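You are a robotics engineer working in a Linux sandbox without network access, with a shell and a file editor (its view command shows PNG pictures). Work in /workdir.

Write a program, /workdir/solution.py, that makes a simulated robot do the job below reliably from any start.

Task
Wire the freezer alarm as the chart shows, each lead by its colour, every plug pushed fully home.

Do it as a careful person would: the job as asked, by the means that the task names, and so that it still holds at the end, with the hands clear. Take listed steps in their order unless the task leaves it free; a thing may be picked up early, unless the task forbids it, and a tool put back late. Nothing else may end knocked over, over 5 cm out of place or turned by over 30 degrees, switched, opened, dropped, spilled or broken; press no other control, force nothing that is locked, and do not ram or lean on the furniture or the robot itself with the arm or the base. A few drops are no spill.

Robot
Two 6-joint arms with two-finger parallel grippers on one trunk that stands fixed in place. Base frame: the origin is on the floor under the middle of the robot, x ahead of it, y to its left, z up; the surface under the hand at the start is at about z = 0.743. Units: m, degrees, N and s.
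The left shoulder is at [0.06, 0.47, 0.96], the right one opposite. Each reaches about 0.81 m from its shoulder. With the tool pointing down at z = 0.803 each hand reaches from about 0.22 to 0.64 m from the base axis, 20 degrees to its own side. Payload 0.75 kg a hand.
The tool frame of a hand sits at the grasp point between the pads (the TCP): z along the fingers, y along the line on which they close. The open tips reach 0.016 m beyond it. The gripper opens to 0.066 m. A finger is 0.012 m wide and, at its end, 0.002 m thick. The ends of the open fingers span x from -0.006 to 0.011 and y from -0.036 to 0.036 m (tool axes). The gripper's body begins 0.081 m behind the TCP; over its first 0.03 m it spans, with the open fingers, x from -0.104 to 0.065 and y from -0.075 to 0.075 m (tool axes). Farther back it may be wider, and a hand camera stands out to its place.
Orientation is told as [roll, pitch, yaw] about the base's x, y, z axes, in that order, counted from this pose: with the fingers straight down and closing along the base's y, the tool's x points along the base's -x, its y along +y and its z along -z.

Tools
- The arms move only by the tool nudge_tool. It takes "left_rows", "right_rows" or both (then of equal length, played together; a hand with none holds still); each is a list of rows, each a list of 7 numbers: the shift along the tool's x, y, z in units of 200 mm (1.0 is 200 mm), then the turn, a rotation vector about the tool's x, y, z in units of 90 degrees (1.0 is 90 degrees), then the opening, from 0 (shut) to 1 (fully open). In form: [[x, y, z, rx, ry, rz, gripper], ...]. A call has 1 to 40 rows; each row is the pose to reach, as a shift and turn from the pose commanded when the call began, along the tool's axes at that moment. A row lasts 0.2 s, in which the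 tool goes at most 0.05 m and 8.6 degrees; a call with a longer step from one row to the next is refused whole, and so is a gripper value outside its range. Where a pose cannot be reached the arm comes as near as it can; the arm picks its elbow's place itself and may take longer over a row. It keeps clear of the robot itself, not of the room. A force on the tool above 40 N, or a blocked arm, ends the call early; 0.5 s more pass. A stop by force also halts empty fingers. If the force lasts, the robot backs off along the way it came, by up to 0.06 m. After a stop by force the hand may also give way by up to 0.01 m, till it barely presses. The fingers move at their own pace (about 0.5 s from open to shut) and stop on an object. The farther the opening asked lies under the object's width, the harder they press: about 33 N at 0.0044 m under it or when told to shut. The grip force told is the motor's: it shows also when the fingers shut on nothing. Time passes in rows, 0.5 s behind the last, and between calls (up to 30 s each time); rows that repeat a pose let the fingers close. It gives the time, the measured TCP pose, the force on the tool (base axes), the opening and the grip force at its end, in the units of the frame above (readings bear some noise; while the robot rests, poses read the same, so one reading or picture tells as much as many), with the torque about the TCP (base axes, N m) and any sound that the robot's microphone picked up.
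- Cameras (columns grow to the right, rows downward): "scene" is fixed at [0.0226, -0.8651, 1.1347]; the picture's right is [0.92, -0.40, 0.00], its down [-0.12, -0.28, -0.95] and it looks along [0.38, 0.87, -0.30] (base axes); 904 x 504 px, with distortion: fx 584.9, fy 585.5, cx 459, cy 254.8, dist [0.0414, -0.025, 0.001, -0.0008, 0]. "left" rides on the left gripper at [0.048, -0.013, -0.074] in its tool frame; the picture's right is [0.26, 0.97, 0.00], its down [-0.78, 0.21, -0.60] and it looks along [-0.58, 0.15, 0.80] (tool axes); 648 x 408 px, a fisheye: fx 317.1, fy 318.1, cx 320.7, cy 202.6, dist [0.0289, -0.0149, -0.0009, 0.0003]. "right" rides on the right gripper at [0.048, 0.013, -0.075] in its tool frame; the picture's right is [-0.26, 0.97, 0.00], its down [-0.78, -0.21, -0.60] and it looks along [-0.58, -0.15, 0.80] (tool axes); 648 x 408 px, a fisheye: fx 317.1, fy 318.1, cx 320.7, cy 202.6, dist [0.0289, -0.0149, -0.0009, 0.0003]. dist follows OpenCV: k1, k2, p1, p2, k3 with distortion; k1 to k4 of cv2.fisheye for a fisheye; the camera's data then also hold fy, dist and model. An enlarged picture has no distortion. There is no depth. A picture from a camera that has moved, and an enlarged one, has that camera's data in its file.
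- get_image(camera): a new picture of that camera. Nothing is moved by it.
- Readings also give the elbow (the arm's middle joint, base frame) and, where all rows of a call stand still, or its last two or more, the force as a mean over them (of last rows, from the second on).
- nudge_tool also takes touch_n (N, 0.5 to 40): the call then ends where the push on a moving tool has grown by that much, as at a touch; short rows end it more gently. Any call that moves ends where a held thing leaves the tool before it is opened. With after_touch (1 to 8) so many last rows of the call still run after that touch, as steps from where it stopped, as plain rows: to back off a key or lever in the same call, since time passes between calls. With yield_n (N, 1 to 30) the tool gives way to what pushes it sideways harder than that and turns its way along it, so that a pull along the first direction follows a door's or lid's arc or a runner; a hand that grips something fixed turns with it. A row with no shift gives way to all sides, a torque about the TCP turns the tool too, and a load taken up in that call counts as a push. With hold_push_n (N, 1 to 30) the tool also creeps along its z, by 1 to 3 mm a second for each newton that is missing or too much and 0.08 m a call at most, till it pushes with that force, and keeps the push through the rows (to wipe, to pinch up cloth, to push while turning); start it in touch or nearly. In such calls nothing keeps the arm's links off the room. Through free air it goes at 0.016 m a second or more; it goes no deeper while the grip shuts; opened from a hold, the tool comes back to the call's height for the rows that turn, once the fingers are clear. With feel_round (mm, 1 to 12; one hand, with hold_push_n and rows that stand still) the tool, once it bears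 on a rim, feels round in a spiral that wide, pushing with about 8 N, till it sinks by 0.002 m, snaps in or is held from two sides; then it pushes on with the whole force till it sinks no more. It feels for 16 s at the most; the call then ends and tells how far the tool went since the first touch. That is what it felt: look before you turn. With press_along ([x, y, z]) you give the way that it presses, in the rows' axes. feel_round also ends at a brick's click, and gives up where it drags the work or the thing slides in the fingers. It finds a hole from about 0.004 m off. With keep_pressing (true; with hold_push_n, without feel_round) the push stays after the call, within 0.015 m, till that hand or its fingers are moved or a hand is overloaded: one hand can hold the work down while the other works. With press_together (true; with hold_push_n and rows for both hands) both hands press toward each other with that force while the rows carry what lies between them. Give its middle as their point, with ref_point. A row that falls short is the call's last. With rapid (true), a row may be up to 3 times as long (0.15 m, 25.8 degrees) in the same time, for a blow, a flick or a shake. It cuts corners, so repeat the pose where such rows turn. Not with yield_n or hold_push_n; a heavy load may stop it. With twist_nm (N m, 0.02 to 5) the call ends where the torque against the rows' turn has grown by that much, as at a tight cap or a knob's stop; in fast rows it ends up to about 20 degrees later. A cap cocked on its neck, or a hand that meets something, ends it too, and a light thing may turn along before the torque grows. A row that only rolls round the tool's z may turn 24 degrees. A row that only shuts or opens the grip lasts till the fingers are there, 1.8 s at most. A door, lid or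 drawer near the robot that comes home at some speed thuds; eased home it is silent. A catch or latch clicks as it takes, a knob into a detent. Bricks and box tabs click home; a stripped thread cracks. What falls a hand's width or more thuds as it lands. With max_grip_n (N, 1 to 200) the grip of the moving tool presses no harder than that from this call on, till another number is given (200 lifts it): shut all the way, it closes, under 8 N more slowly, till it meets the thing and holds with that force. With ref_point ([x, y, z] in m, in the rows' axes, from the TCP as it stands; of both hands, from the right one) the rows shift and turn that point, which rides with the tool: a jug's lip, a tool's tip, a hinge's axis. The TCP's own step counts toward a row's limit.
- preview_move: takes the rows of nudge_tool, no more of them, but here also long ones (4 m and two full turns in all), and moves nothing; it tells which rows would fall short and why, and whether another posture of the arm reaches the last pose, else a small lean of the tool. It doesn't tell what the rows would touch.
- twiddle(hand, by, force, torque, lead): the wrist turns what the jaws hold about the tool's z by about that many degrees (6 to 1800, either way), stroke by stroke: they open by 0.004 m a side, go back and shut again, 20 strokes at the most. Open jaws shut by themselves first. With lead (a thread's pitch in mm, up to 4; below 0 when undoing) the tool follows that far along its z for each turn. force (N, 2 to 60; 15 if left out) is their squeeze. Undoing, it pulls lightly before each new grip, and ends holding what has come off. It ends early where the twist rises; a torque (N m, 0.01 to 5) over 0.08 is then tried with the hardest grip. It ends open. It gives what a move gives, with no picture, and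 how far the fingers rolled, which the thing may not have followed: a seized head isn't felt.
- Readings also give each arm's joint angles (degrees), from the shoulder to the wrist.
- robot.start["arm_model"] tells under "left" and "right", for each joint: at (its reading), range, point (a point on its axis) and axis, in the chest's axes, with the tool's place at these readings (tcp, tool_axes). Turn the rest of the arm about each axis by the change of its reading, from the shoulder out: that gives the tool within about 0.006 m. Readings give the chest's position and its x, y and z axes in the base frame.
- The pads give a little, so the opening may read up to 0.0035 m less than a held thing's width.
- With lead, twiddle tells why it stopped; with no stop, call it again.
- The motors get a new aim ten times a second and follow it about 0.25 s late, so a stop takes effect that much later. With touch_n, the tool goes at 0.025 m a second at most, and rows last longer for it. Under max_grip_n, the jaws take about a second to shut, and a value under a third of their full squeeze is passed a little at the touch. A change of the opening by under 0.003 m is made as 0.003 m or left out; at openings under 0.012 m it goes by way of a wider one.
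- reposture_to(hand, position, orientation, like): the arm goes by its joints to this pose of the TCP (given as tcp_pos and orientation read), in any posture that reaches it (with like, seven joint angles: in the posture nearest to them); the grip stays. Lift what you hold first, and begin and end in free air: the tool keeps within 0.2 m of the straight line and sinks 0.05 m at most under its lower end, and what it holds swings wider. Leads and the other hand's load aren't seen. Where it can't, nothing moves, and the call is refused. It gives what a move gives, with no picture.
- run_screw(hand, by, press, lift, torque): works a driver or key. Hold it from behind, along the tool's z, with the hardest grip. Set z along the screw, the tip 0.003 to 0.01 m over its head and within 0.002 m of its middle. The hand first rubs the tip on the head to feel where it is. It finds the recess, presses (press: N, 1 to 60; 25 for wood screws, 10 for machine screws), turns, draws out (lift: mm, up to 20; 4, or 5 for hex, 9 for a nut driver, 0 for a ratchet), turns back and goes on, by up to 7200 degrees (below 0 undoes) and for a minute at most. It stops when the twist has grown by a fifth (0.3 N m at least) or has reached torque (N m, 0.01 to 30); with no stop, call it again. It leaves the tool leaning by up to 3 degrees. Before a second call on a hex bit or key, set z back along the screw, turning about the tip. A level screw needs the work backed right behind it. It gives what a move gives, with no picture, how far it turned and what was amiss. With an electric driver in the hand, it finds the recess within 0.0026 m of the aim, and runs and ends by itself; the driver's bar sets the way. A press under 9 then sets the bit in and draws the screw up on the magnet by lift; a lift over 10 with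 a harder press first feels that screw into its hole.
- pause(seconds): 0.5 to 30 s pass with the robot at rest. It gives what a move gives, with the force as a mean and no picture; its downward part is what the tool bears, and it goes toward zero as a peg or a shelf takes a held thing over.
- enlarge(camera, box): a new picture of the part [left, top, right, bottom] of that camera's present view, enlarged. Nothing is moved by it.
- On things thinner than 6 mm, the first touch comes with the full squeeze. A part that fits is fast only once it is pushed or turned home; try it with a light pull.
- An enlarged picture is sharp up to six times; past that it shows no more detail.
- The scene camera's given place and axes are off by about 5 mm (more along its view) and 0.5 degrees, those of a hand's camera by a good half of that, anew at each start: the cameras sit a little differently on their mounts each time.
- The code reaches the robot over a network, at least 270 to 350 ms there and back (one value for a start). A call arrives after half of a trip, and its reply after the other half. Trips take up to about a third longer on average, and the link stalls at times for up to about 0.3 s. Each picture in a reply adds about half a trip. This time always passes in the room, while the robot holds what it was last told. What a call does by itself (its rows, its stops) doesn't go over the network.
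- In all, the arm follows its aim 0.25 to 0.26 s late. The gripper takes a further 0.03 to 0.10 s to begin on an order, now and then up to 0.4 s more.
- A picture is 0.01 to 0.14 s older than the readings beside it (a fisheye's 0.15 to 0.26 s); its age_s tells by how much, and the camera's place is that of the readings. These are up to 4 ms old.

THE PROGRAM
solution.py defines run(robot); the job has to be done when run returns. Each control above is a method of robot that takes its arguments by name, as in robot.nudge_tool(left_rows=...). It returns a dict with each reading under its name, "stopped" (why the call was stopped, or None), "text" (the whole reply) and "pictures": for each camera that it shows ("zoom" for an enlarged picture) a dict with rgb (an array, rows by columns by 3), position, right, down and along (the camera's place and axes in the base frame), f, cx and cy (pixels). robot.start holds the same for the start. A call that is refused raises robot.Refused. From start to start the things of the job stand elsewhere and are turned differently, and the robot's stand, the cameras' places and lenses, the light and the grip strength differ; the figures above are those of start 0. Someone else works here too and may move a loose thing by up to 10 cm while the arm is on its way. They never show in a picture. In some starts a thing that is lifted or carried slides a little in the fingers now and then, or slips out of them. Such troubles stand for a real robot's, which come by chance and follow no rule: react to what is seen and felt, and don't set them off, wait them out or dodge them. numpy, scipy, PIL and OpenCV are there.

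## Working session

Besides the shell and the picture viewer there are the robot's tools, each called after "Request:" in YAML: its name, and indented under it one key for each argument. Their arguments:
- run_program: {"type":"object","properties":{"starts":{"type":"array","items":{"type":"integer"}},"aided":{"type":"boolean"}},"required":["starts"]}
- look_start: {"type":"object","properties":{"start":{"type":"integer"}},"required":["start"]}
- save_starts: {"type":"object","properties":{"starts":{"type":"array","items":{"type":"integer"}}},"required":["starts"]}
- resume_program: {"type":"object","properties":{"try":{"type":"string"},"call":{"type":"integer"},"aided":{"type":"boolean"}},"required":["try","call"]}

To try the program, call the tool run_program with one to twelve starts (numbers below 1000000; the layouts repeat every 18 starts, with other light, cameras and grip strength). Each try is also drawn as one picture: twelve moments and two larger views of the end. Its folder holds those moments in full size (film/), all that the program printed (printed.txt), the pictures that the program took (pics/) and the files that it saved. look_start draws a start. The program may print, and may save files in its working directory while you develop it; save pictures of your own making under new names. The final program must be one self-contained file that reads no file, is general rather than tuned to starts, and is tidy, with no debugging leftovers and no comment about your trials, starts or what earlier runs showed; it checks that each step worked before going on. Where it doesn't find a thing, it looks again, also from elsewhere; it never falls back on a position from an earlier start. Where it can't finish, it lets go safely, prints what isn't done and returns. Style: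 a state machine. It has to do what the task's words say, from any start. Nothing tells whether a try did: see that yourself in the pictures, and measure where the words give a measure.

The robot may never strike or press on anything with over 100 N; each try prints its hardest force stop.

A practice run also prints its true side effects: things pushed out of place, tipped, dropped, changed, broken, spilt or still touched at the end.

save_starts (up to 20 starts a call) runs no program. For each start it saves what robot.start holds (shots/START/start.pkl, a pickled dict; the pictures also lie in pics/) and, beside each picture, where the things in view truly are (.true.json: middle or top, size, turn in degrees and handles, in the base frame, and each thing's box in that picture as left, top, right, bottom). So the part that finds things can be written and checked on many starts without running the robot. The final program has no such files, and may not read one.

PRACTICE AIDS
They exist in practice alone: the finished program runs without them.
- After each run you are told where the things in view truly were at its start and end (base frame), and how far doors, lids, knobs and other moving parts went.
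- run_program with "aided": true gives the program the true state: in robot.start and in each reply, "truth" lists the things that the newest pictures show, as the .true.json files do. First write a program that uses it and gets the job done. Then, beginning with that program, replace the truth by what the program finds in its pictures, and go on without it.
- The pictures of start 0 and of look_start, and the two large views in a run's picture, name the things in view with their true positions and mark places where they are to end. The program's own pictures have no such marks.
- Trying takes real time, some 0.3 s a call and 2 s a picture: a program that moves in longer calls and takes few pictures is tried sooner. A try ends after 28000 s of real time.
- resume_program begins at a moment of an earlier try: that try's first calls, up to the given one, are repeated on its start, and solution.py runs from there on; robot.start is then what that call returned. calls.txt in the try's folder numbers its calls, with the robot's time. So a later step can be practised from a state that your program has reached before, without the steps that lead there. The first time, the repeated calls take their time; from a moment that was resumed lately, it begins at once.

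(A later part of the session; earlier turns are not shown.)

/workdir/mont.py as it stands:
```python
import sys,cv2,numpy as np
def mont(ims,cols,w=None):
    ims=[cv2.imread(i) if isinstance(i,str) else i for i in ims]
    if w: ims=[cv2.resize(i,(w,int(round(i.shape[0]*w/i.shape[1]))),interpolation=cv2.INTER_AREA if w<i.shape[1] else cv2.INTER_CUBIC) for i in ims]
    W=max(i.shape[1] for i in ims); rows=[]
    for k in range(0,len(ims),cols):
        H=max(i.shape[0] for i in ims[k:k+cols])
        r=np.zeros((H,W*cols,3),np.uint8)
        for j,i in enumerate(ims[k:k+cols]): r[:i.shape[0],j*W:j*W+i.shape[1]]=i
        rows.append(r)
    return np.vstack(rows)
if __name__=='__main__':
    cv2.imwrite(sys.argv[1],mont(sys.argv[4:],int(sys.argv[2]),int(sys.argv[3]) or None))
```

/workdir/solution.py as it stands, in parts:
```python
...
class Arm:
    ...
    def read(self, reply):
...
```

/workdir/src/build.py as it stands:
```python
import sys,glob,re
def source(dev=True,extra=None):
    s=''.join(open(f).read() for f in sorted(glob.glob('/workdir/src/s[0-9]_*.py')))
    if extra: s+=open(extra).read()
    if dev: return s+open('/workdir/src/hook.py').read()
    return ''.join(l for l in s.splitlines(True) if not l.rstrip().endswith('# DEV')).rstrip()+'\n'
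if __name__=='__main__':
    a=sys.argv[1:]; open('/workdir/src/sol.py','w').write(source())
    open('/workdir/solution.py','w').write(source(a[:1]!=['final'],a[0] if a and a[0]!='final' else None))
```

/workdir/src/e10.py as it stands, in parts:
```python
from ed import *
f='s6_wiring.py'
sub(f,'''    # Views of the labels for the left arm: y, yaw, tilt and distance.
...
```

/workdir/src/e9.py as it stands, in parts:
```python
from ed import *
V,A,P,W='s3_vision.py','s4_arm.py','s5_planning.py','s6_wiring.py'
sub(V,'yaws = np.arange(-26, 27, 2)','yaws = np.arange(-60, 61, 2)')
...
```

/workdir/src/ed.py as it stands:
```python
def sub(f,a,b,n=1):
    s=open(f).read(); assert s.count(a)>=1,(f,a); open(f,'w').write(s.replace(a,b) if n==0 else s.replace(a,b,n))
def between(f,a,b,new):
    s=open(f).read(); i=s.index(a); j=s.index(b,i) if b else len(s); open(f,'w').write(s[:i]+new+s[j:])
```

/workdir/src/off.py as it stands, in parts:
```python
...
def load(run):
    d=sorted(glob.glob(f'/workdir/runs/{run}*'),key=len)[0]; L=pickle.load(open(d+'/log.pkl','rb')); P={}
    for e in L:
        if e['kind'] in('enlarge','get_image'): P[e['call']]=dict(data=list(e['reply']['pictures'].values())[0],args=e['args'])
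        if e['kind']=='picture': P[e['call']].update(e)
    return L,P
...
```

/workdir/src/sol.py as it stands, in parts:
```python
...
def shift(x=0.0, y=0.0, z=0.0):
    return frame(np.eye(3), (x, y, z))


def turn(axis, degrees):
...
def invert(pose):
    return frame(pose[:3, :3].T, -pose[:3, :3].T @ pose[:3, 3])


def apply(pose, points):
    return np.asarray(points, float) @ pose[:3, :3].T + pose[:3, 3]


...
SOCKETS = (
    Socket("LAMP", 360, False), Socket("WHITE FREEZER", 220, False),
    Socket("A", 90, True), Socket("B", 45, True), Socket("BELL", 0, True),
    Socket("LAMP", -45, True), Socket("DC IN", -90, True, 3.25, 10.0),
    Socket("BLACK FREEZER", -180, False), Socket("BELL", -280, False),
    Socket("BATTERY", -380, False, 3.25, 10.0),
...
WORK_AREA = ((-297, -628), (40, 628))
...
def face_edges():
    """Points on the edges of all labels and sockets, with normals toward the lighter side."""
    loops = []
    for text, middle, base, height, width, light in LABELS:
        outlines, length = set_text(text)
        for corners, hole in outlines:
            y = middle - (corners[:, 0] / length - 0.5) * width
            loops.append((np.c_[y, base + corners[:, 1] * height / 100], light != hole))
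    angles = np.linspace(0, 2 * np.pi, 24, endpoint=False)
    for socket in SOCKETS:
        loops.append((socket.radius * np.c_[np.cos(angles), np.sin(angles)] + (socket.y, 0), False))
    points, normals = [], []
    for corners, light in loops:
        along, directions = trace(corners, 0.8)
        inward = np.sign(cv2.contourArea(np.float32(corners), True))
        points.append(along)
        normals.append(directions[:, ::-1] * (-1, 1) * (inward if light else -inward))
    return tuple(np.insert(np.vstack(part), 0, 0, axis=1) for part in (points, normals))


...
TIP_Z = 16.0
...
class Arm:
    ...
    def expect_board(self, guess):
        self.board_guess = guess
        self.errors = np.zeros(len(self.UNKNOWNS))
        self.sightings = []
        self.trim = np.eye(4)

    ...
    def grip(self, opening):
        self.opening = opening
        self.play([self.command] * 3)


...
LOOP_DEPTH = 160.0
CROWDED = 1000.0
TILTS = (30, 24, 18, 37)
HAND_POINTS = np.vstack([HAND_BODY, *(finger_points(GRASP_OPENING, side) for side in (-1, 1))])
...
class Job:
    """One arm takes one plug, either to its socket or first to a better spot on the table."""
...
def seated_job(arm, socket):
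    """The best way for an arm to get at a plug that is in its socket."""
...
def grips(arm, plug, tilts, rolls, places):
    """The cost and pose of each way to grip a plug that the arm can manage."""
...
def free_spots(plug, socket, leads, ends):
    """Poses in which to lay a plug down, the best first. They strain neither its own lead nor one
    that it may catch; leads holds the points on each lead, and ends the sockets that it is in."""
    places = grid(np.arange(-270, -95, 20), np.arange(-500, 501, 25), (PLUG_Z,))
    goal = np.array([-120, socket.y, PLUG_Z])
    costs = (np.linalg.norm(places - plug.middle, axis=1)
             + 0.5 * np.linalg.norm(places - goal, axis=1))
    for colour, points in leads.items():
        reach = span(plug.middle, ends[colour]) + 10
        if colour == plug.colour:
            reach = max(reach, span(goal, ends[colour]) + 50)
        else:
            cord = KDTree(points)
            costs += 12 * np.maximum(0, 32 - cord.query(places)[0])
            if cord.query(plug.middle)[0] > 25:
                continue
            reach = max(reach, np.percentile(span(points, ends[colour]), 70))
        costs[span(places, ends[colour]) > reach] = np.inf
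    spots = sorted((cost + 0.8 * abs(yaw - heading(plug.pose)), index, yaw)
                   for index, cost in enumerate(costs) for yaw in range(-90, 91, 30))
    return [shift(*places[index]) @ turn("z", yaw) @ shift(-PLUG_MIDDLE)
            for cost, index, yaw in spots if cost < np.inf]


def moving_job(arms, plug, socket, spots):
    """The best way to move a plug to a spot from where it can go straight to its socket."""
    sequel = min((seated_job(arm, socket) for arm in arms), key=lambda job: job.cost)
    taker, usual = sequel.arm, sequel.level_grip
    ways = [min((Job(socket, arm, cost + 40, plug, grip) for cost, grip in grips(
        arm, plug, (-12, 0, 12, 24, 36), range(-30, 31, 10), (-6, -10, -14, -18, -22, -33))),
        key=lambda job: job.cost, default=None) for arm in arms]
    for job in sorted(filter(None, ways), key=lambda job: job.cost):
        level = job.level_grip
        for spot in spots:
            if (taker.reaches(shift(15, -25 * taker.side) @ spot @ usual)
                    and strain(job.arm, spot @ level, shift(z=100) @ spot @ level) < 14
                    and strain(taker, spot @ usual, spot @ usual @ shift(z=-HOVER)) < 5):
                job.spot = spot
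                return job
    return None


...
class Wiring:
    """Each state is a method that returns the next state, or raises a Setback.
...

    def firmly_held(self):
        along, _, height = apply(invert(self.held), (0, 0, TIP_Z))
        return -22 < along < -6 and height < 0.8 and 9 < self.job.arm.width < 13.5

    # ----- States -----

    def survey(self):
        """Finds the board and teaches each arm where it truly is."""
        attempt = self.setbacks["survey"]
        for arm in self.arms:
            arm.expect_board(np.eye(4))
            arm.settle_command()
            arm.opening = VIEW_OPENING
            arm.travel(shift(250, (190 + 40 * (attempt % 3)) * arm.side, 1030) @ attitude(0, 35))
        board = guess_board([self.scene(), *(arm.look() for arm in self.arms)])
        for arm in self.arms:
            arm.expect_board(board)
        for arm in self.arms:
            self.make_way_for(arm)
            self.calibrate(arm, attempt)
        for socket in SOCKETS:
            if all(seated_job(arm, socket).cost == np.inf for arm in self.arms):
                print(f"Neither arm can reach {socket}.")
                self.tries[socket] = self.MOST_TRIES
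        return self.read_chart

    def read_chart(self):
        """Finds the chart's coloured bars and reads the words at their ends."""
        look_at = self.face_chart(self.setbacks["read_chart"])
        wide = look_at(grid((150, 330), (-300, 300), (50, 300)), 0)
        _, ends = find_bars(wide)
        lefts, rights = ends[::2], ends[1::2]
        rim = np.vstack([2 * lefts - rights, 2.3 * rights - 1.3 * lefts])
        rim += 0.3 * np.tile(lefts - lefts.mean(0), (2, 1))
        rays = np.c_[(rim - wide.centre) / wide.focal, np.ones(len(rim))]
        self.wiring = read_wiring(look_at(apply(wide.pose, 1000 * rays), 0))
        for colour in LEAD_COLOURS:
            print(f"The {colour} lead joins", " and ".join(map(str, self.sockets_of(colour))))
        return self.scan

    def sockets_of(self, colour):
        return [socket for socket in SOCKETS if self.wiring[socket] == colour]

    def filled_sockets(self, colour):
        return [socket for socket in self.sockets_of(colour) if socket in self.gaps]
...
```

```bash
cd /workdir/src && cat > e11.py <<'E'
from ed import *
f='s6_wiring.py'
sub(f,'''    def firmly_held(self):
        along, _, height = apply(invert(self.held), (0, 0, TIP_Z))
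        return -22 < along < -6 and height < 0.8 and 9 < self.job.arm.width < 13.5
''','''    def firmly_held(self):
        """Whether the fingers hold the plug's body; each new try makes do with a shallower grip."""
        along, _, height = apply(invert(self.held), (0, 0, TIP_Z))
        highest = np.interp(self.tries[self.job.socket], (1, 6), (0.8, 3))
        return -22 < along < -6 and height < highest and 9 < self.job.arm.width < 13.5
''')
sub(f,'''        for socket in SOCKETS:
            if all(seated_job(arm, socket).cost == np.inf for arm in self.arms):
                print(f"Neither arm can reach {socket}.")
                self.tries[socket] = self.MOST_TRIES
        return self.read_chart
''','''        return self.read_chart
''')
sub(f,'''            print(f"The {colour} lead joins", " and ".join(map(str, self.sockets_of(colour))))
        return self.scan
''','''            print(f"The {colour} lead joins", " and ".join(map(str, self.sockets_of(colour))))
        for socket, colour in self.wiring.items():
            if all(seated_job(arm, socket).cost == np.inf for arm in self.arms):
                print(f"Neither arm can reach {socket}, so the {colour} lead is left alone.")
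                self.tries.update(dict.fromkeys(self.sockets_of(colour), self.MOST_TRIES))
        return self.scan
''')
f='s5_planning.py'
sub(f,'''             + 0.5 * np.linalg.norm(places - goal, axis=1))
''','''             + 0.5 * np.linalg.norm(places - goal, axis=1)
             + 2.5 * np.maximum(0, WORK_AREA[0][0] + EDGE_MARGIN - places[:, 0]))
''')
sub(f,'''CROWDED = 1000.0
''','''EDGE_MARGIN = 90.0
CROWDED = 1000.0
''')
sub(f,'''    taker, usual = sequel.arm, sequel.level_grip
    ways = [min((Job(socket, arm, cost + 40, plug, grip) for cost, grip in grips(
''','''    taker, usual, detour = sequel.arm, sequel.level_grip, max(40, sequel.cost + 25)
    ways = [min((Job(socket, arm, cost + detour, plug, grip) for cost, grip in grips(
''')
E
python3 e11.py && python3 build.py && cat > t31.py <<'E'
import pickle
from sol import *
class R: 
    start=pickle.load(open('/workdir/shots/0/start.pkl','rb'))
w=Wiring(R)
for x,y,yaw in [(550,-5,-5),(582,-107,1),(477,-4,7),(532,-12,-14),(537,-170,-7),(513,93,11),(508,-148,-4),(523,-100,-48)]:
    for a in w.arms: a.expect_board(shift(x,y,785)@turn('z',yaw))
    print((x,y,yaw),[float(np.round(min(seated_job(a,s).cost for a in w.arms))) for s in SOCKETS])
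E
python3 t31.py; grep -vn '# DEV$' s[0-9]_*.py | awk -F: '{l=$0; sub(/^[^:]*:[^:]*:/,"",l); if(length(l)>100) print $1":"$2, length(l)}'
```

```text
(550, -5, -5) [11.0, 5.0, 5.0, 8.0, 16.0, 15.0, 5.0, 5.0, 5.0, 8.0]
(582, -107, 1) [5.0, 5.0, 20.0, 10.0, 5.0, 5.0, 5.0, 8.0, 10.0, 11.0]
(477, -4, 7) [8.0, 5.0, 7.0, 14.0, 5.0, 5.0, 5.0, 5.0, 8.0, 11.0]
(532, -12, -14) [11.0, 7.0, 5.0, 6.0, 12.0, 18.0, 13.0, 5.0, 5.0, 8.0]
(537, -170, -7) [5.0, 8.0, 10.0, 5.0, 5.0, 5.0, 5.0, 8.0, 11.0, 12.0]
(513, 93, 11) [10.0, 5.0, 5.0, 5.0, 11.0, 17.0, 11.0, 5.0, 5.0, 8.0]
(508, -148, -4) [5.0, 5.0, 8.0, 5.0, 5.0, 5.0, 5.0, 8.0, 11.0, 13.0]
(523, -100, -48) [inf, inf, 95.0, 56.0, 41.0, 29.0, 18.0, 5.0, 8.0, inf]
```

```bash
cd /workdir/src && python3 build.py final && cd .. && wc -l solution.py && grep -nE 'DEV|note\(|note_|draw\(|draw_table|keep\(|restore|save_image|open\(|pickle|truth|imwrite' solution.py; python3 - <<'E'
import ast,re,builtins,collections
s=open('/workdir/solution.py').read(); t=ast.parse(s)
defs=set()
for n in ast.walk(t):
    if isinstance(n,(ast.FunctionDef,ast.ClassDef)): defs.add(n.name)
    if isinstance(n,ast.Name) and isinstance(n.ctx,ast.Store): defs.add(n.id)
    if isinstance(n,ast.arg): defs.add(n.arg)
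    if isinstance(n,ast.alias): defs.add((n.asname or n.name))
    if isinstance(n,ast.Attribute) and isinstance(n.ctx,ast.Store): defs.add(n.attr)
    if isinstance(n,ast.ExceptHandler) and n.name: defs.add(n.name)
used={n.id for n in ast.walk(t) if isinstance(n,ast.Name) and isinstance(n.ctx,ast.Load)}
attrs={n.attr for n in ast.walk(t) if isinstance(n,ast.Attribute) and isinstance(n.ctx,ast.Load)}
print('undefined',used-defs-set(dir(builtins)))
print('unused',defs-used-attrs)
print('longest line',max(map(len,s.splitlines())))
E
python3 -c "import solution"
```

```text
1929 solution.py
undefined set()
unused {'_', '__str__'}
longest line 100
```

Request:
run_program:
  starts: [1000,1001,1002,1003,1004,1005]

```text
start 1000: the program ran to its end; ended at 1025 s after 675 calls; force stops 0; side effects: none; picture: runs/044_start1000/film.png
truly, at the start (base frame, m): green lead middle [0.327, -0.133, 0.744]; green plug middle [0.252, 0.109, 0.746], turned 20.0 degrees; green plug middle [0.365, -0.383, 0.746], turned -174.0 degrees; yellow lead middle [0.434, 0.074, 0.743]; yellow plug middle [0.452, 0.284, 0.746], turned -6.0 degrees; yellow plug middle [0.359, -0.118, 0.746], turned 138.0 degrees; purple lead middle [0.413, -0.112, 0.744]; purple plug middle [0.406, 0.141, 0.746], turned -3.0 degrees; purple plug middle [0.413, -0.365, 0.746], turned 172.0 degrees; orange lead middle [0.274, 0.04, 0.743]; orange plug middle [0.309, 0.338, 0.746], turned -8.0 degrees; orange plug middle [0.284, -0.258, 0.746], turned -180.0 degrees; red lead middle [0.299, 0.008, 0.743]; red plug middle [0.276, 0.257, 0.746], turned -5.0 degrees; red plug middle [0.33, -0.242, 0.746], turned -175.0 degrees
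truly, at the end (base frame, m): green lead middle [0.381, -0.048, 0.761]; green plug middle [0.491, 0.093, 0.785], turned -87.0 degrees; green plug middle [0.506, -0.177, 0.785], turned -88.0 degrees; yellow lead middle [0.4, 0.095, 0.767]; yellow plug middle [0.483, 0.222, 0.785], turned -86.0 degrees; yellow plug middle [0.493, 0.048, 0.785], turned -87.0 degrees; purple lead middle [0.394, -0.126, 0.758]; purple plug middle [0.496, 0.003, 0.785], turned -87.0 degrees; purple plug middle [0.512, -0.277, 0.785], turned -87.0 degrees; orange lead middle [0.367, 0.155, 0.76]; orange plug middle [0.476, 0.362, 0.785], turned -87.0 degrees; orange plug middle [0.499, -0.042, 0.785], turned -87.0 degrees; red lead middle [0.396, -0.238, 0.761]; red plug middle [0.499, -0.087, 0.785], turned -87.0 degrees; red plug middle [0.515, -0.377, 0.785], turned -87.0 degrees
The red lead joins the alarm's DC IN and the BATTERY box
The orange lead joins the LAMP box and the alarm's LAMP
The yellow lead joins the WHITE FREEZER box and the alarm's B
The green lead joins the alarm's A and the BLACK FREEZER box
The purple lead joins the alarm's BELL and the BELL box
grasp: the purple plug sits badly in the fingers
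All plugs are home.

start 1001: the program ran to its end; ended at 1046 s after 653 calls; force stops 0; side effects: none; picture: runs/044_start1001/film.png
truly, at the start (base frame, m): green lead middle [0.326, -0.127, 0.746]; green plug middle [0.382, 0.121, 0.749], turned -13.0 degrees; green plug middle [0.272, -0.375, 0.749], turned 168.0 degrees; yellow lead middle [0.437, 0.041, 0.746]; yellow plug middle [0.442, 0.255, 0.749], turned -1.0 degrees; yellow plug middle [0.431, -0.173, 0.749], turned 179.0 degrees; purple lead middle [0.461, -0.135, 0.749]; purple plug middle [0.53, 0.106, 0.749], turned -4.0 degrees; purple plug middle [0.43, -0.375, 0.749], turned -167.0 degrees; orange lead middle [0.335, 0.053, 0.746]; orange plug middle [0.399, 0.35, 0.749], turned -12.0 degrees; orange plug middle [0.271, -0.245, 0.749], turned 168.0 degrees; red lead middle [0.472, -0.217, 0.746]; red plug middle [0.486, 0.035, 0.749], turned -4.0 degrees; red plug middle [0.464, -0.469, 0.749], turned 178.0 degrees
truly, at the end (base frame, m): green lead middle [0.43, -0.098, 0.763]; green plug middle [0.531, -0.247, 0.788], turned -96.0 degrees; yellow lead middle [0.465, 0.062, 0.763]; yellow plug middle [0.576, 0.151, 0.788], turned -96.0 degrees; purple lead middle [0.45, -0.16, 0.763]; purple plug middle [0.551, -0.068, 0.788], turned -97.0 degrees; purple plug middle [0.52, -0.346, 0.788], turned -97.0 degrees; orange lead middle [0.45, 0.104, 0.762]; orange plug middle [0.592, 0.29, 0.788], turned -96.0 degrees; orange plug middle [0.546, -0.113, 0.788], turned -96.0 degrees; red lead middle [0.435, -0.317, 0.762]; red plug middle [0.539, -0.157, 0.789], turned -96.0 degrees; red plug middle [0.506, -0.445, 0.788], turned -97.0 degrees
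The red lead joins the alarm's DC IN and the BATTERY box
The orange lead joins the LAMP box and the alarm's LAMP
The yellow lead joins the WHITE FREEZER box and the alarm's B
The green lead joins the alarm's A and the BLACK FREEZER box
The purple lead joins the alarm's BELL and the BELL box
All plugs are home.

start 1002: the program ran to its end; ended at 1098 s after 687 calls; force stops 0; side effects: none; picture: runs/044_start1002/film.png
truly, at the start (base frame, m): green lead middle [0.288, -0.28, 0.75]; green plug middle [0.339, -0.031, 0.754], turned -11.0 degrees; green plug middle [0.238, -0.529, 0.754], turned 169.0 degrees; yellow lead middle [0.471, 0.076, 0.75]; yellow plug middle [0.531, 0.281, 0.754], turned -16.0 degrees; yellow plug middle [0.405, -0.128, 0.754], turned 160.0 degrees; purple lead middle [0.475, -0.246, 0.75]; purple plug middle [0.484, 0.007, 0.754], turned -2.0 degrees; purple plug middle [0.467, -0.5, 0.754], turned 178.0 degrees; orange lead middle [0.426, 0.046, 0.75]; orange plug middle [0.438, 0.35, 0.754], turned -2.0 degrees; orange plug middle [0.415, -0.258, 0.754], turned 178.0 degrees; red lead middle [0.399, -0.285, 0.75]; red plug middle [0.389, -0.033, 0.754], turned 2.0 degrees; red plug middle [0.409, -0.536, 0.754], turned -178.0 degrees
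truly, at the end (base frame, m): green lead middle [0.405, -0.193, 0.769]; green plug middle [0.536, -0.072, 0.792], turned -96.0 degrees; green plug middle [0.507, -0.34, 0.793], turned -96.0 degrees; yellow lead middle [0.435, -0.02, 0.769]; yellow plug middle [0.549, 0.057, 0.792], turned -97.0 degrees; yellow plug middle [0.531, -0.117, 0.792], turned -96.0 degrees; purple lead middle [0.399, -0.284, 0.767]; purple plug middle [0.526, -0.161, 0.792], turned -96.0 degrees; purple plug middle [0.496, -0.44, 0.792], turned -96.0 degrees; orange lead middle [0.428, 0.019, 0.763]; orange plug middle [0.564, 0.197, 0.792], turned -96.0 degrees; orange plug middle [0.521, -0.206, 0.792], turned -96.0 degrees; red lead middle [0.388, -0.379, 0.767]; red plug middle [0.514, -0.251, 0.792], turned -96.0 degrees; red plug middle [0.483, -0.539, 0.792], turned -96.0 degrees
The red lead joins the alarm's DC IN and the BATTERY box
The orange lead joins the LAMP box and the alarm's LAMP
The yellow lead joins the WHITE FREEZER box and the alarm's B
The green lead joins the alarm's A and the BLACK FREEZER box
The purple lead joins the alarm's BELL and the BELL box
carry: the plug cannot reach its socket as it is held
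All plugs are home.

start 1003: the program ran to its end; ended at 991 s after 652 calls; force stops 0; side effects: none; picture: runs/044_start1003/film.png
truly, at the start (base frame, m): green lead middle [0.313, -0.028, 0.735]; green plug middle [0.257, 0.22, 0.739], turned 13.0 degrees; green plug middle [0.371, -0.275, 0.739], turned -167.0 degrees; yellow lead middle [0.303, 0.239, 0.736]; yellow plug middle [0.226, 0.434, 0.739], turned 7.0 degrees; yellow plug middle [0.385, 0.046, 0.739], turned -173.0 degrees; purple lead middle [0.429, 0.066, 0.735]; purple plug middle [0.386, 0.316, 0.739], turned 10.0 degrees; purple plug middle [0.475, -0.184, 0.739], turned -170.0 degrees; orange lead middle [0.306, 0.13, 0.736]; orange plug middle [0.277, 0.433, 0.739], turned 11.0 degrees; orange plug middle [0.334, -0.172, 0.739], turned -175.0 degrees; red lead middle [0.346, 0.066, 0.736]; red plug middle [0.336, 0.316, 0.739], turned -3.0 degrees; red plug middle [0.38, -0.183, 0.739], turned -172.0 degrees
truly, at the end (base frame, m): green lead middle [0.395, 0.03, 0.754]; green plug middle [0.483, 0.184, 0.777], turned -78.0 degrees; green plug middle [0.537, -0.08, 0.777], turned -79.0 degrees; yellow lead middle [0.376, 0.192, 0.753]; yellow plug middle [0.457, 0.311, 0.777], turned -78.0 degrees; yellow plug middle [0.492, 0.14, 0.777], turned -78.0 degrees; purple lead middle [0.435, -0.014, 0.761]; purple plug middle [0.501, 0.096, 0.777], turned -79.0 degrees; purple plug middle [0.557, -0.178, 0.777], turned -79.0 degrees; orange lead middle [0.356, 0.241, 0.754]; orange plug middle [0.428, 0.449, 0.777], turned 102.0 degrees; orange plug middle [0.51, 0.052, 0.777], turned 102.0 degrees; red lead middle [0.437, -0.155, 0.753]; red plug middle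 [0.516, 0.007, 0.778], turned -79.0 degrees; red plug middle [0.574, -0.277, 0.778], turned -79.0 degrees
The red lead joins the alarm's DC IN and the BATTERY box
The orange lead joins the LAMP box and the alarm's LAMP
The yellow lead joins the WHITE FREEZER box and the alarm's B
The green lead joins the alarm's A and the BLACK FREEZER box
The purple lead joins the alarm's BELL and the BELL box
All plugs are home.

start 1004: the program ran to its end; ended at 1197 s after 757 calls; force stops 0; side effects: none; picture: runs/044_start1004/film.png
truly, at the start (base frame, m): green lead middle [0.289, -0.192, 0.735]; green plug middle [0.302, 0.061, 0.739], turned -3.0 degrees; green plug middle [0.278, -0.446, 0.739], turned 177.0 degrees; yellow lead middle [0.357, -0.081, 0.736]; yellow plug middle [0.34, 0.132, 0.739], turned 5.0 degrees; yellow plug middle [0.375, -0.294, 0.739], turned -177.0 degrees; purple lead middle [0.413, -0.296, 0.735]; purple plug middle [0.464, -0.048, 0.739], turned -10.0 degrees; purple plug middle [0.364, -0.546, 0.739], turned 169.0 degrees; orange lead middle [0.345, -0.028, 0.736]; orange plug middle [0.431, 0.261, 0.739], turned -16.0 degrees; orange plug middle [0.261, -0.318, 0.739], turned 166.0 degrees; red lead middle [0.355, -0.292, 0.736]; red plug middle [0.485, -0.098, 0.745], turned -59.0 degrees; red plug middle [0.317, -0.534, 0.739], turned 176.0 degrees; wiring chart middle [0.738, -0.061, 0.914], turned -87.0 degrees
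truly, at the end (base frame, m): green lead middle [0.371, -0.184, 0.753]; green plug middle [0.497, -0.058, 0.777], turned -94.0 degrees; green plug middle [0.479, -0.328, 0.778], turned -94.0 degrees; yellow lead middle [0.399, -0.027, 0.755]; yellow plug middle [0.505, 0.071, 0.777], turned -93.0 degrees; yellow plug middle [0.494, -0.103, 0.778], turned -93.0 degrees; purple lead middle [0.388, -0.247, 0.758]; purple plug middle [0.491, -0.148, 0.777], turned -94.0 degrees; purple plug middle [0.472, -0.427, 0.777], turned -94.0 degrees; orange lead middle [0.385, 0.032, 0.751]; orange plug middle [0.514, 0.211, 0.777], turned -94.0 degrees; orange plug middle [0.488, -0.193, 0.777], turned -94.0 degrees; red lead middle [0.363, -0.372, 0.752]; red plug middle [0.482, -0.238, 0.777], turned -95.0 degrees; red plug middle [0.463, -0.527, 0.778], turned -94.0 degrees
The red lead joins the alarm's DC IN and the BATTERY box
The orange lead joins the LAMP box and the alarm's LAMP
The yellow lead joins the WHITE FREEZER box and the alarm's B
The green lead joins the alarm's A and the BLACK FREEZER box
The purple lead joins the alarm's BELL and the BELL box
grasp: the red plug sits badly in the fingers
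All plugs are home.

start 1005: the program ran to its end; ended at 1035 s after 652 calls; force stops 0; side effects: none; picture: runs/044_start1005/film.png
truly, at the start (base frame, m): green lead middle [0.444, -0.072, 0.751]; green plug middle [0.466, 0.181, 0.754], turned -6.0 degrees; green plug middle [0.431, -0.324, 0.754], turned -176.0 degrees; yellow lead middle [0.379, 0.108, 0.75]; yellow plug middle [0.343, 0.319, 0.754], turned 10.0 degrees; yellow plug middle [0.415, -0.103, 0.754], turned -170.0 degrees; purple lead middle [0.438, -0.21, 0.751]; purple plug middle [0.474, 0.039, 0.754], turned -13.0 degrees; purple plug middle [0.404, -0.46, 0.754], turned 173.0 degrees; orange lead middle [0.33, -0.105, 0.75]; orange plug middle [0.389, 0.193, 0.754], turned -11.0 degrees; orange plug middle [0.292, -0.406, 0.753], turned 173.0 degrees; red lead middle [0.362, -0.132, 0.751]; red plug middle [0.331, 0.117, 0.753], turned 10.0 degrees; red plug middle [0.365, -0.383, 0.753], turned -178.0 degrees
truly, at the end (base frame, m): green lead middle [0.42, -0.107, 0.765]; green plug middle [0.532, 0.017, 0.792], turned -90.0 degrees; green plug middle [0.532, -0.253, 0.792], turned -90.0 degrees; yellow lead middle [0.425, 0.06, 0.771]; yellow plug middle [0.532, 0.147, 0.792], turned -91.0 degrees; yellow plug middle [0.532, -0.028, 0.792], turned -90.0 degrees; purple lead middle [0.418, -0.212, 0.767]; purple plug middle [0.532, -0.073, 0.792], turned -90.0 degrees; purple plug middle [0.532, -0.353, 0.792], turned -90.0 degrees; orange lead middle [0.414, 0.079, 0.77]; orange plug middle [0.532, 0.287, 0.792], turned 90.0 degrees; orange plug middle [0.532, -0.118, 0.792], turned 90.0 degrees; red lead middle [0.419, -0.309, 0.768]; red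 plug middle [0.53, -0.164, 0.792], turned -90.0 degrees; red plug middle [0.53, -0.453, 0.792], turned -90.0 degrees
The red lead joins the alarm's DC IN and the BATTERY box
The orange lead joins the LAMP box and the alarm's LAMP
The yellow lead joins the WHITE FREEZER box and the alarm's B
The green lead joins the alarm's A and the BLACK FREEZER box
The purple lead joins the alarm's BELL and the BELL box
grasp: the yellow plug sits badly in the fingers
All plugs are home.
```

View /workdir/runs/044_start1001/film.png

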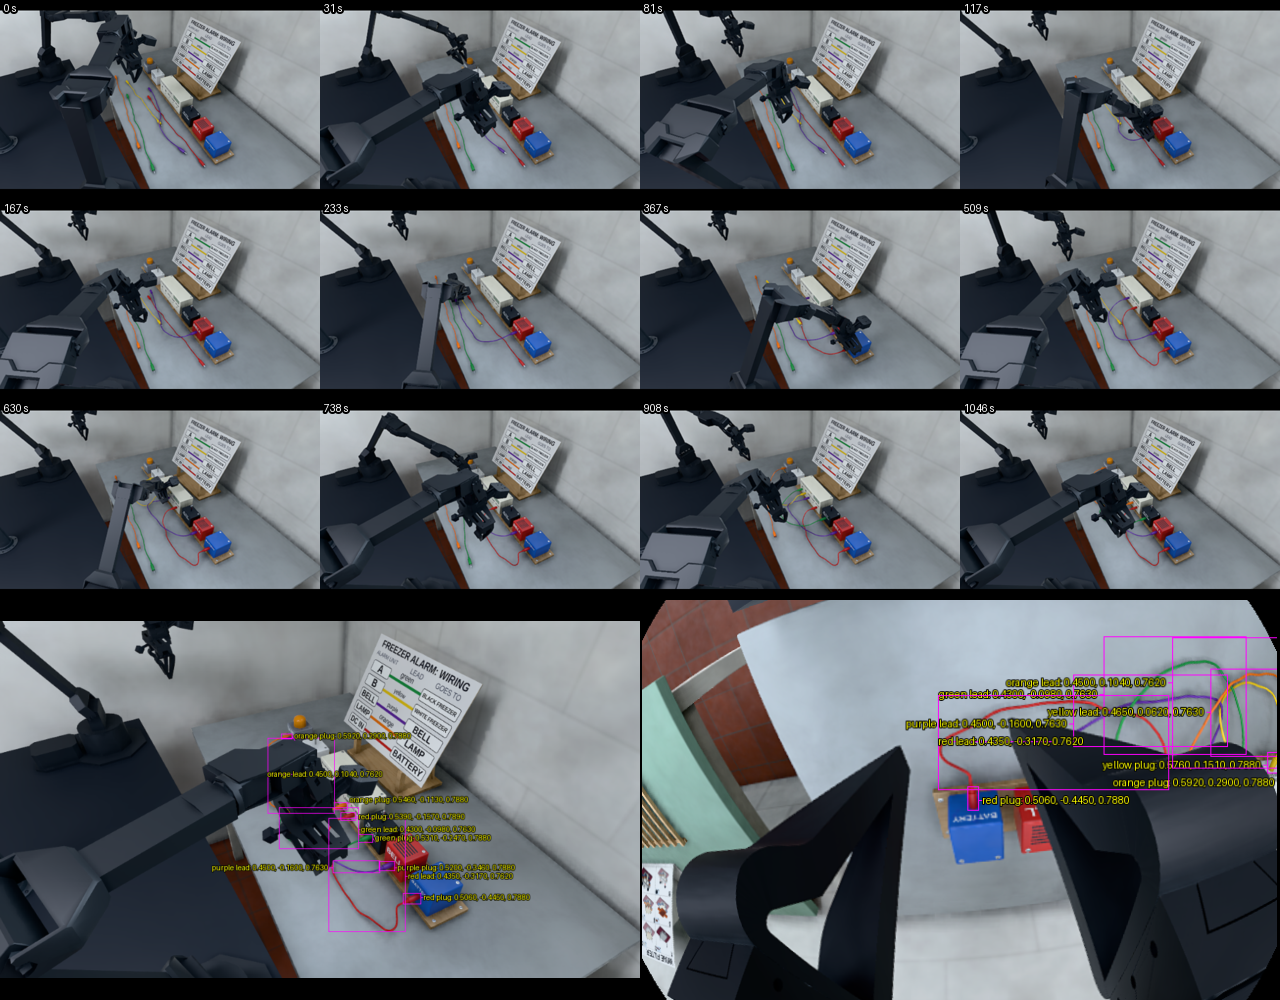

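```bash
cd /workdir && ls runs/044_start1001 runs/044_start1001/film && python3 mont.py tmp/a.png 5 320 $(ls runs/044_start1001/pics/*_zoom.png | sort -V | tail -10)
```

```text
runs/044_start1001:
calls.txt
film
film.png
pics
printed.txt
solution.py

runs/044_start1001/film:
00_0s.png
01_31s.png
02_81s.png
03_117s.png
04_167s.png
05_233s.png
06_367s.png
07_509s.png
08_630s.png
09_738s.png
10_908s.png
11_1046s.png
```

View /workdir/tmp/a.png

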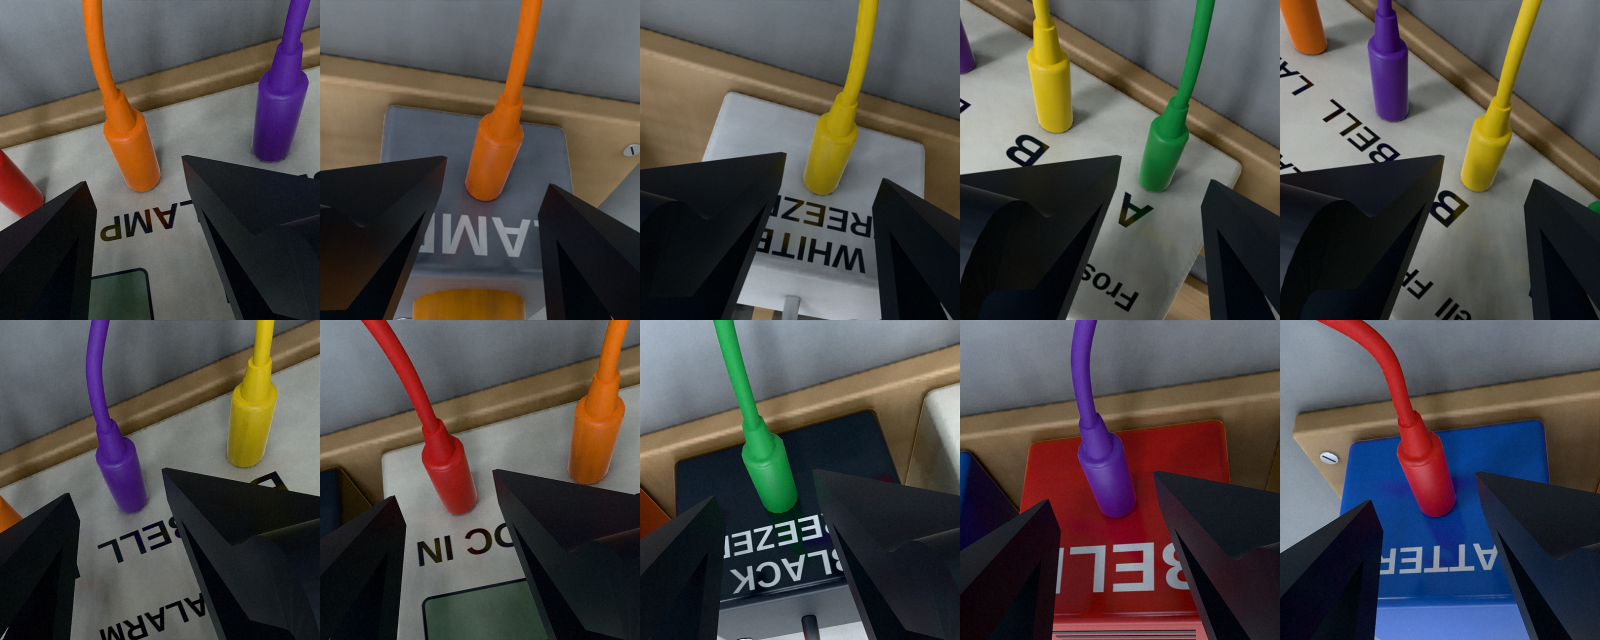

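Request:
run_program:
  starts: [1006,1007,1008,1009,1010,1011]

```text
start 1006: the program ran to its end; ended at 1147 s after 720 calls; force stops 0; side effects: none; picture: runs/045_start1006/film.png
truly, at the start (base frame, m): green lead middle [0.305, -0.087, 0.752]; green plug middle [0.36, 0.161, 0.756], turned -12.0 degrees; green plug middle [0.252, -0.336, 0.756], turned 168.0 degrees; yellow lead middle [0.478, 0.068, 0.752]; yellow plug middle [0.545, 0.271, 0.756], turned -17.0 degrees; yellow plug middle [0.413, -0.136, 0.756], turned 162.0 degrees; purple lead middle [0.471, -0.068, 0.752]; purple plug middle [0.489, 0.185, 0.756], turned 7.0 degrees; purple plug middle [0.437, -0.32, 0.756], turned 172.0 degrees; orange lead middle [0.408, 0.141, 0.752]; orange plug middle [0.462, 0.44, 0.756], turned -10.0 degrees; orange plug middle [0.353, -0.158, 0.756], turned 170.0 degrees; red lead middle [0.481, -0.149, 0.752]; red plug middle [0.518, 0.1, 0.756], turned -9.0 degrees; red plug middle [0.442, -0.398, 0.756], turned 171.0 degrees
truly, at the end (base frame, m): green lead middle [0.425, -0.066, 0.771]; green plug middle [0.558, 0.052, 0.794], turned -97.0 degrees; green plug middle [0.524, -0.216, 0.794], turned -97.0 degrees; yellow lead middle [0.472, 0.062, 0.779]; yellow plug middle [0.574, 0.181, 0.794], turned -97.0 degrees; yellow plug middle [0.552, 0.008, 0.794], turned -97.0 degrees; purple lead middle [0.421, -0.15, 0.766]; purple plug middle [0.546, -0.037, 0.794], turned -97.0 degrees; purple plug middle [0.511, -0.315, 0.794], turned -97.0 degrees; orange lead middle [0.448, 0.136, 0.767]; orange plug middle [0.592, 0.32, 0.794], turned -97.0 degrees; orange plug middle [0.541, -0.082, 0.794], turned -97.0 degrees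; red lead middle [0.409, -0.265, 0.77]; red plug middle [0.533, -0.126, 0.795], turned -97.0 degrees; red plug middle [0.496, -0.414, 0.794], turned -97.0 degrees
The red lead joins the alarm's DC IN and the BATTERY box
The orange lead joins the LAMP box and the alarm's LAMP
The yellow lead joins the WHITE FREEZER box and the alarm's B
The green lead joins the alarm's A and the BLACK FREEZER box
The purple lead joins the alarm's BELL and the BELL box
align: the plug has slid in the fingers
All plugs are home.

start 1007: the program ran to its end; ended at 916 s after 605 calls; force stops 0; side effects: none; picture: runs/045_start1007/film.png
truly, at the start (base frame, m): green lead middle [0.283, -0.16, 0.74]; green plug middle [0.264, 0.093, 0.744], turned 5.0 degrees; green plug middle [0.304, -0.413, 0.744], turned -175.0 degrees; yellow lead middle [0.356, 0.098, 0.74]; yellow plug middle [0.346, 0.312, 0.744], turned 3.0 degrees; yellow plug middle [0.367, -0.116, 0.744], turned -177.0 degrees; purple lead middle [0.388, -0.033, 0.74]; purple plug middle [0.377, 0.221, 0.744], turned 3.0 degrees; purple plug middle [0.402, -0.286, 0.744], turned -177.0 degrees; orange lead middle [0.286, 0.061, 0.741]; orange plug middle [0.304, 0.364, 0.744], turned 1.0 degrees; orange plug middle [0.275, -0.241, 0.744], turned 175.0 degrees; red lead middle [0.31, -0.019, 0.741]; red plug middle [0.255, 0.226, 0.744], turned 7.0 degrees; red plug middle [0.36, -0.265, 0.744], turned -173.0 degrees
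truly, at the end (base frame, m): green lead middle [0.36, -0.054, 0.758]; green plug middle [0.464, 0.089, 0.782], turned -85.0 degrees; green plug middle [0.49, -0.18, 0.783], turned -85.0 degrees; yellow lead middle [0.361, 0.109, 0.758]; yellow plug middle [0.452, 0.218, 0.782], turned -85.0 degrees; yellow plug middle [0.469, 0.044, 0.783], turned -84.0 degrees; purple lead middle [0.393, -0.11, 0.76]; purple plug middle [0.473, -0.001, 0.782], turned -85.0 degrees; purple plug middle [0.499, -0.279, 0.782], turned -86.0 degrees; orange lead middle [0.341, 0.142, 0.757]; orange plug middle [0.439, 0.357, 0.782], turned 96.0 degrees; orange plug middle [0.477, -0.046, 0.782], turned 95.0 degrees; red lead middle [0.383, -0.248, 0.757]; red plug middle [0.479, -0.091, 0.783], turned -84.0 degrees; red plug middle [0.506, -0.379, 0.783], turned -85.0 degrees
The red lead joins the alarm's DC IN and the BATTERY box
The orange lead joins the LAMP box and the alarm's LAMP
The yellow lead joins the WHITE FREEZER box and the alarm's B
The green lead joins the alarm's A and the BLACK FREEZER box
The purple lead joins the alarm's BELL and the BELL box
All plugs are home.

start 1008: the program ran to its end; ended at 1132 s after 735 calls; force stops 0; side effects: none; picture: runs/045_start1008/film.png
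truly, at the start (base frame, m): green lead middle [0.351, -0.156, 0.735]; green plug middle [0.368, 0.098, 0.738], turned -4.0 degrees; green plug middle [0.334, -0.409, 0.738], turned 176.0 degrees; yellow lead middle [0.437, 0.157, 0.735]; yellow plug middle [0.468, 0.369, 0.738], turned -8.0 degrees; yellow plug middle [0.406, -0.055, 0.738], turned 172.0 degrees; purple lead middle [0.46, -0.188, 0.735]; purple plug middle [0.478, 0.065, 0.738], turned -4.0 degrees; purple plug middle [0.444, -0.441, 0.738], turned 176.0 degrees; orange lead middle [0.351, 0.079, 0.734]; orange plug middle [0.426, 0.373, 0.738], turned -14.0 degrees; orange plug middle [0.276, -0.216, 0.738], turned 166.0 degrees; red lead middle [0.463, -0.021, 0.735]; red plug middle [0.522, 0.224, 0.738], turned -14.0 degrees; red plug middle [0.403, -0.266, 0.738], turned 166.0 degrees
truly, at the end (base frame, m): green lead middle [0.406, -0.05, 0.752]; green plug middle [0.538, 0.072, 0.777], turned -96.0 degrees; green plug middle [0.507, -0.197, 0.777], turned -96.0 degrees; yellow lead middle [0.438, 0.126, 0.753]; yellow plug middle [0.553, 0.201, 0.777], turned -97.0 degrees; yellow plug middle [0.533, 0.027, 0.777], turned -97.0 degrees; purple lead middle [0.398, -0.141, 0.754]; purple plug middle [0.528, -0.018, 0.777], turned 84.0 degrees; purple plug middle [0.496, -0.296, 0.777], turned 83.0 degrees; orange lead middle [0.426, 0.153, 0.751]; orange plug middle [0.568, 0.34, 0.777], turned -96.0 degrees; orange plug middle [0.523, -0.063, 0.777], turned -97.0 degrees; red lead middle [0.389, -0.243, 0.751]; red plug middle [0.515, -0.107, 0.776], turned -96.0 degrees; red plug middle [0.483, -0.395, 0.777], turned -97.0 degrees
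The red lead joins the alarm's DC IN and the BATTERY box
The orange lead joins the LAMP box and the alarm's LAMP
The yellow lead joins the WHITE FREEZER box and the alarm's B
The green lead joins the alarm's A and the BLACK FREEZER box
The purple lead joins the alarm's BELL and the BELL box
grasp: the red plug sits badly in the fingers
grasp: another lead lies across the yellow plug
All plugs are home.

start 1009: the program ran to its end; ended at 1044 s after 660 calls; force stops 0; side effects: none; picture: runs/045_start1009/film.png
truly, at the start (base frame, m): green lead middle [0.375, -0.113, 0.749]; green plug middle [0.304, 0.131, 0.75], turned -163.0 degrees; green plug middle [0.429, -0.361, 0.75], turned 13.0 degrees; yellow lead middle [0.376, 0.101, 0.747]; yellow plug middle [0.352, 0.314, 0.751], turned 9.0 degrees; yellow plug middle [0.397, -0.112, 0.751], turned -174.0 degrees; purple lead middle [0.447, -0.026, 0.747]; purple plug middle [0.453, 0.228, 0.75], turned -1.0 degrees; purple plug middle [0.444, -0.28, 0.75], turned 179.0 degrees; orange lead middle [0.28, 0.132, 0.747]; orange plug middle [0.247, 0.434, 0.751], turned 6.0 degrees; orange plug middle [0.312, -0.17, 0.751], turned -174.0 degrees; red lead middle [0.339, -0.082, 0.747]; red plug middle [0.316, 0.162, 0.751], turned 22.0 degrees; red plug middle [0.317, -0.332, 0.751], turned 175.0 degrees
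truly, at the end (base frame, m): green lead middle [0.412, -0.082, 0.766]; green plug middle [0.518, 0.06, 0.789], turned 94.0 degrees; green plug middle [0.539, -0.209, 0.789], turned 94.0 degrees; yellow lead middle [0.414, 0.081, 0.765]; yellow plug middle [0.509, 0.19, 0.789], turned -86.0 degrees; yellow plug middle [0.522, 0.015, 0.789], turned -85.0 degrees; purple lead middle [0.445, -0.134, 0.77]; purple plug middle [0.525, -0.029, 0.789], turned -86.0 degrees; purple plug middle [0.546, -0.309, 0.789], turned -86.0 degrees; orange lead middle [0.394, 0.117, 0.763]; orange plug middle [0.498, 0.33, 0.789], turned -86.0 degrees; orange plug middle [0.529, -0.074, 0.789], turned -86.0 degrees; red lead middle [0.43, -0.271, 0.766]; red plug middle [0.53, -0.119, 0.789], turned -86.0 degrees; red plug middle [0.551, -0.408, 0.789], turned -86.0 degrees
The red lead joins the alarm's DC IN and the BATTERY box
The orange lead joins the LAMP box and the alarm's LAMP
The yellow lead joins the WHITE FREEZER box and the alarm's B
The green lead joins the alarm's A and the BLACK FREEZER box
The purple lead joins the alarm's BELL and the BELL box
check: the green plug is not where it was expected
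All plugs are home.

start 1010: the program ran to its end; ended at 1075 s after 692 calls; force stops 0; side effects: none; picture: runs/045_start1010/film.png
truly, at the start (base frame, m): green lead middle [0.381, -0.259, 0.746]; green plug middle [0.378, -0.005, 0.749], turned 1.0 degrees; green plug middle [0.386, -0.513, 0.749], turned -179.0 degrees; yellow lead middle [0.437, -0.058, 0.746]; yellow plug middle [0.443, 0.155, 0.749], turned -1.0 degrees; yellow plug middle [0.432, -0.272, 0.749], turned 179.0 degrees; purple lead middle [0.53, -0.181, 0.746]; purple plug middle [0.526, 0.072, 0.749], turned 1.0 degrees; purple plug middle [0.536, -0.435, 0.749], turned -179.0 degrees; orange lead middle [0.299, -0.086, 0.745]; orange plug middle [0.296, 0.218, 0.749], turned 1.0 degrees; orange plug middle [0.304, -0.39, 0.749], turned -179.0 degrees; red lead middle [0.398, -0.164, 0.746]; red plug middle [0.403, 0.088, 0.749], turned -1.0 degrees; red plug middle [0.393, -0.415, 0.749], turned 179.0 degrees
truly, at the end (base frame, m): green lead middle [0.445, -0.167, 0.763]; green plug middle [0.56, -0.025, 0.788], turned -89.0 degrees; green plug middle [0.561, -0.295, 0.788], turned -90.0 degrees; yellow lead middle [0.452, 0.015, 0.769]; yellow plug middle [0.559, 0.105, 0.788], turned 90.0 degrees; yellow plug middle [0.56, -0.07, 0.788], turned 91.0 degrees; purple lead middle [0.449, -0.251, 0.762]; purple plug middle [0.56, -0.115, 0.788], turned -90.0 degrees; purple plug middle [0.562, -0.395, 0.788], turned -90.0 degrees; orange lead middle [0.438, 0.044, 0.761]; orange plug middle [0.558, 0.245, 0.788], turned -90.0 degrees; orange plug middle [0.561, -0.16, 0.788], turned -90.0 degrees; red lead middle [0.448, -0.349, 0.765]; red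 plug middle [0.558, -0.205, 0.788], turned -90.0 degrees; red plug middle [0.56, -0.495, 0.788], turned -90.0 degrees
The red lead joins the alarm's DC IN and the BATTERY box
The orange lead joins the LAMP box and the alarm's LAMP
The yellow lead joins the WHITE FREEZER box and the alarm's B
The green lead joins the alarm's A and the BLACK FREEZER box
The purple lead joins the alarm's BELL and the BELL box
align: the plug has slid in the fingers
grasp: the green plug sits badly in the fingers
All plugs are home.

start 1011: the program ran to its end; ended at 1163 s after 718 calls; force stops 0; side effects: none; picture: runs/045_start1011/film.png
truly, at the start (base frame, m): green lead middle [0.289, -0.074, 0.74]; green plug middle [0.269, 0.179, 0.743], turned 5.0 degrees; green plug middle [0.31, -0.327, 0.743], turned -175.0 degrees; yellow lead middle [0.412, 0.181, 0.74]; yellow plug middle [0.363, 0.389, 0.743], turned 13.0 degrees; yellow plug middle [0.46, -0.028, 0.743], turned -167.0 degrees; purple lead middle [0.402, -0.042, 0.741]; purple plug middle [0.363, 0.206, 0.743], turned 15.0 degrees; purple plug middle [0.429, -0.292, 0.743], turned -165.0 degrees; orange lead middle [0.253, 0.134, 0.74]; orange plug middle [0.245, 0.438, 0.743], turned 1.0 degrees; orange plug middle [0.26, -0.17, 0.743], turned -179.0 degrees; red lead middle [0.408, -0.049, 0.74]; red plug middle [0.319, 0.185, 0.743], turned 10.0 degrees; red plug middle [0.491, -0.285, 0.743], turned -166.0 degrees
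truly, at the end (base frame, m): green lead middle [0.369, -0.056, 0.757]; green plug middle [0.465, 0.094, 0.782], turned -82.0 degrees; green plug middle [0.504, -0.174, 0.782], turned -82.0 degrees; yellow lead middle [0.36, 0.107, 0.757]; yellow plug middle [0.446, 0.222, 0.782], turned -82.0 degrees; yellow plug middle [0.472, 0.049, 0.782], turned -81.0 degrees; purple lead middle [0.411, -0.115, 0.755]; purple plug middle [0.478, 0.005, 0.782], turned -82.0 degrees; purple plug middle [0.519, -0.273, 0.782], turned 98.0 degrees; orange lead middle [0.336, 0.145, 0.756]; orange plug middle [0.426, 0.361, 0.782], turned -81.0 degrees; orange plug middle [0.485, -0.04, 0.782], turned -82.0 degrees; red lead middle [0.413, -0.255, 0.756]; red plug middle [0.489, -0.085, 0.781], turned -81.0 degrees; red plug middle [0.531, -0.372, 0.782], turned -82.0 degrees
The red lead joins the alarm's DC IN and the BATTERY box
The orange lead joins the LAMP box and the alarm's LAMP
The yellow lead joins the WHITE FREEZER box and the alarm's B
The green lead joins the alarm's A and the BLACK FREEZER box
The purple lead joins the alarm's BELL and the BELL box
All plugs are home.
```

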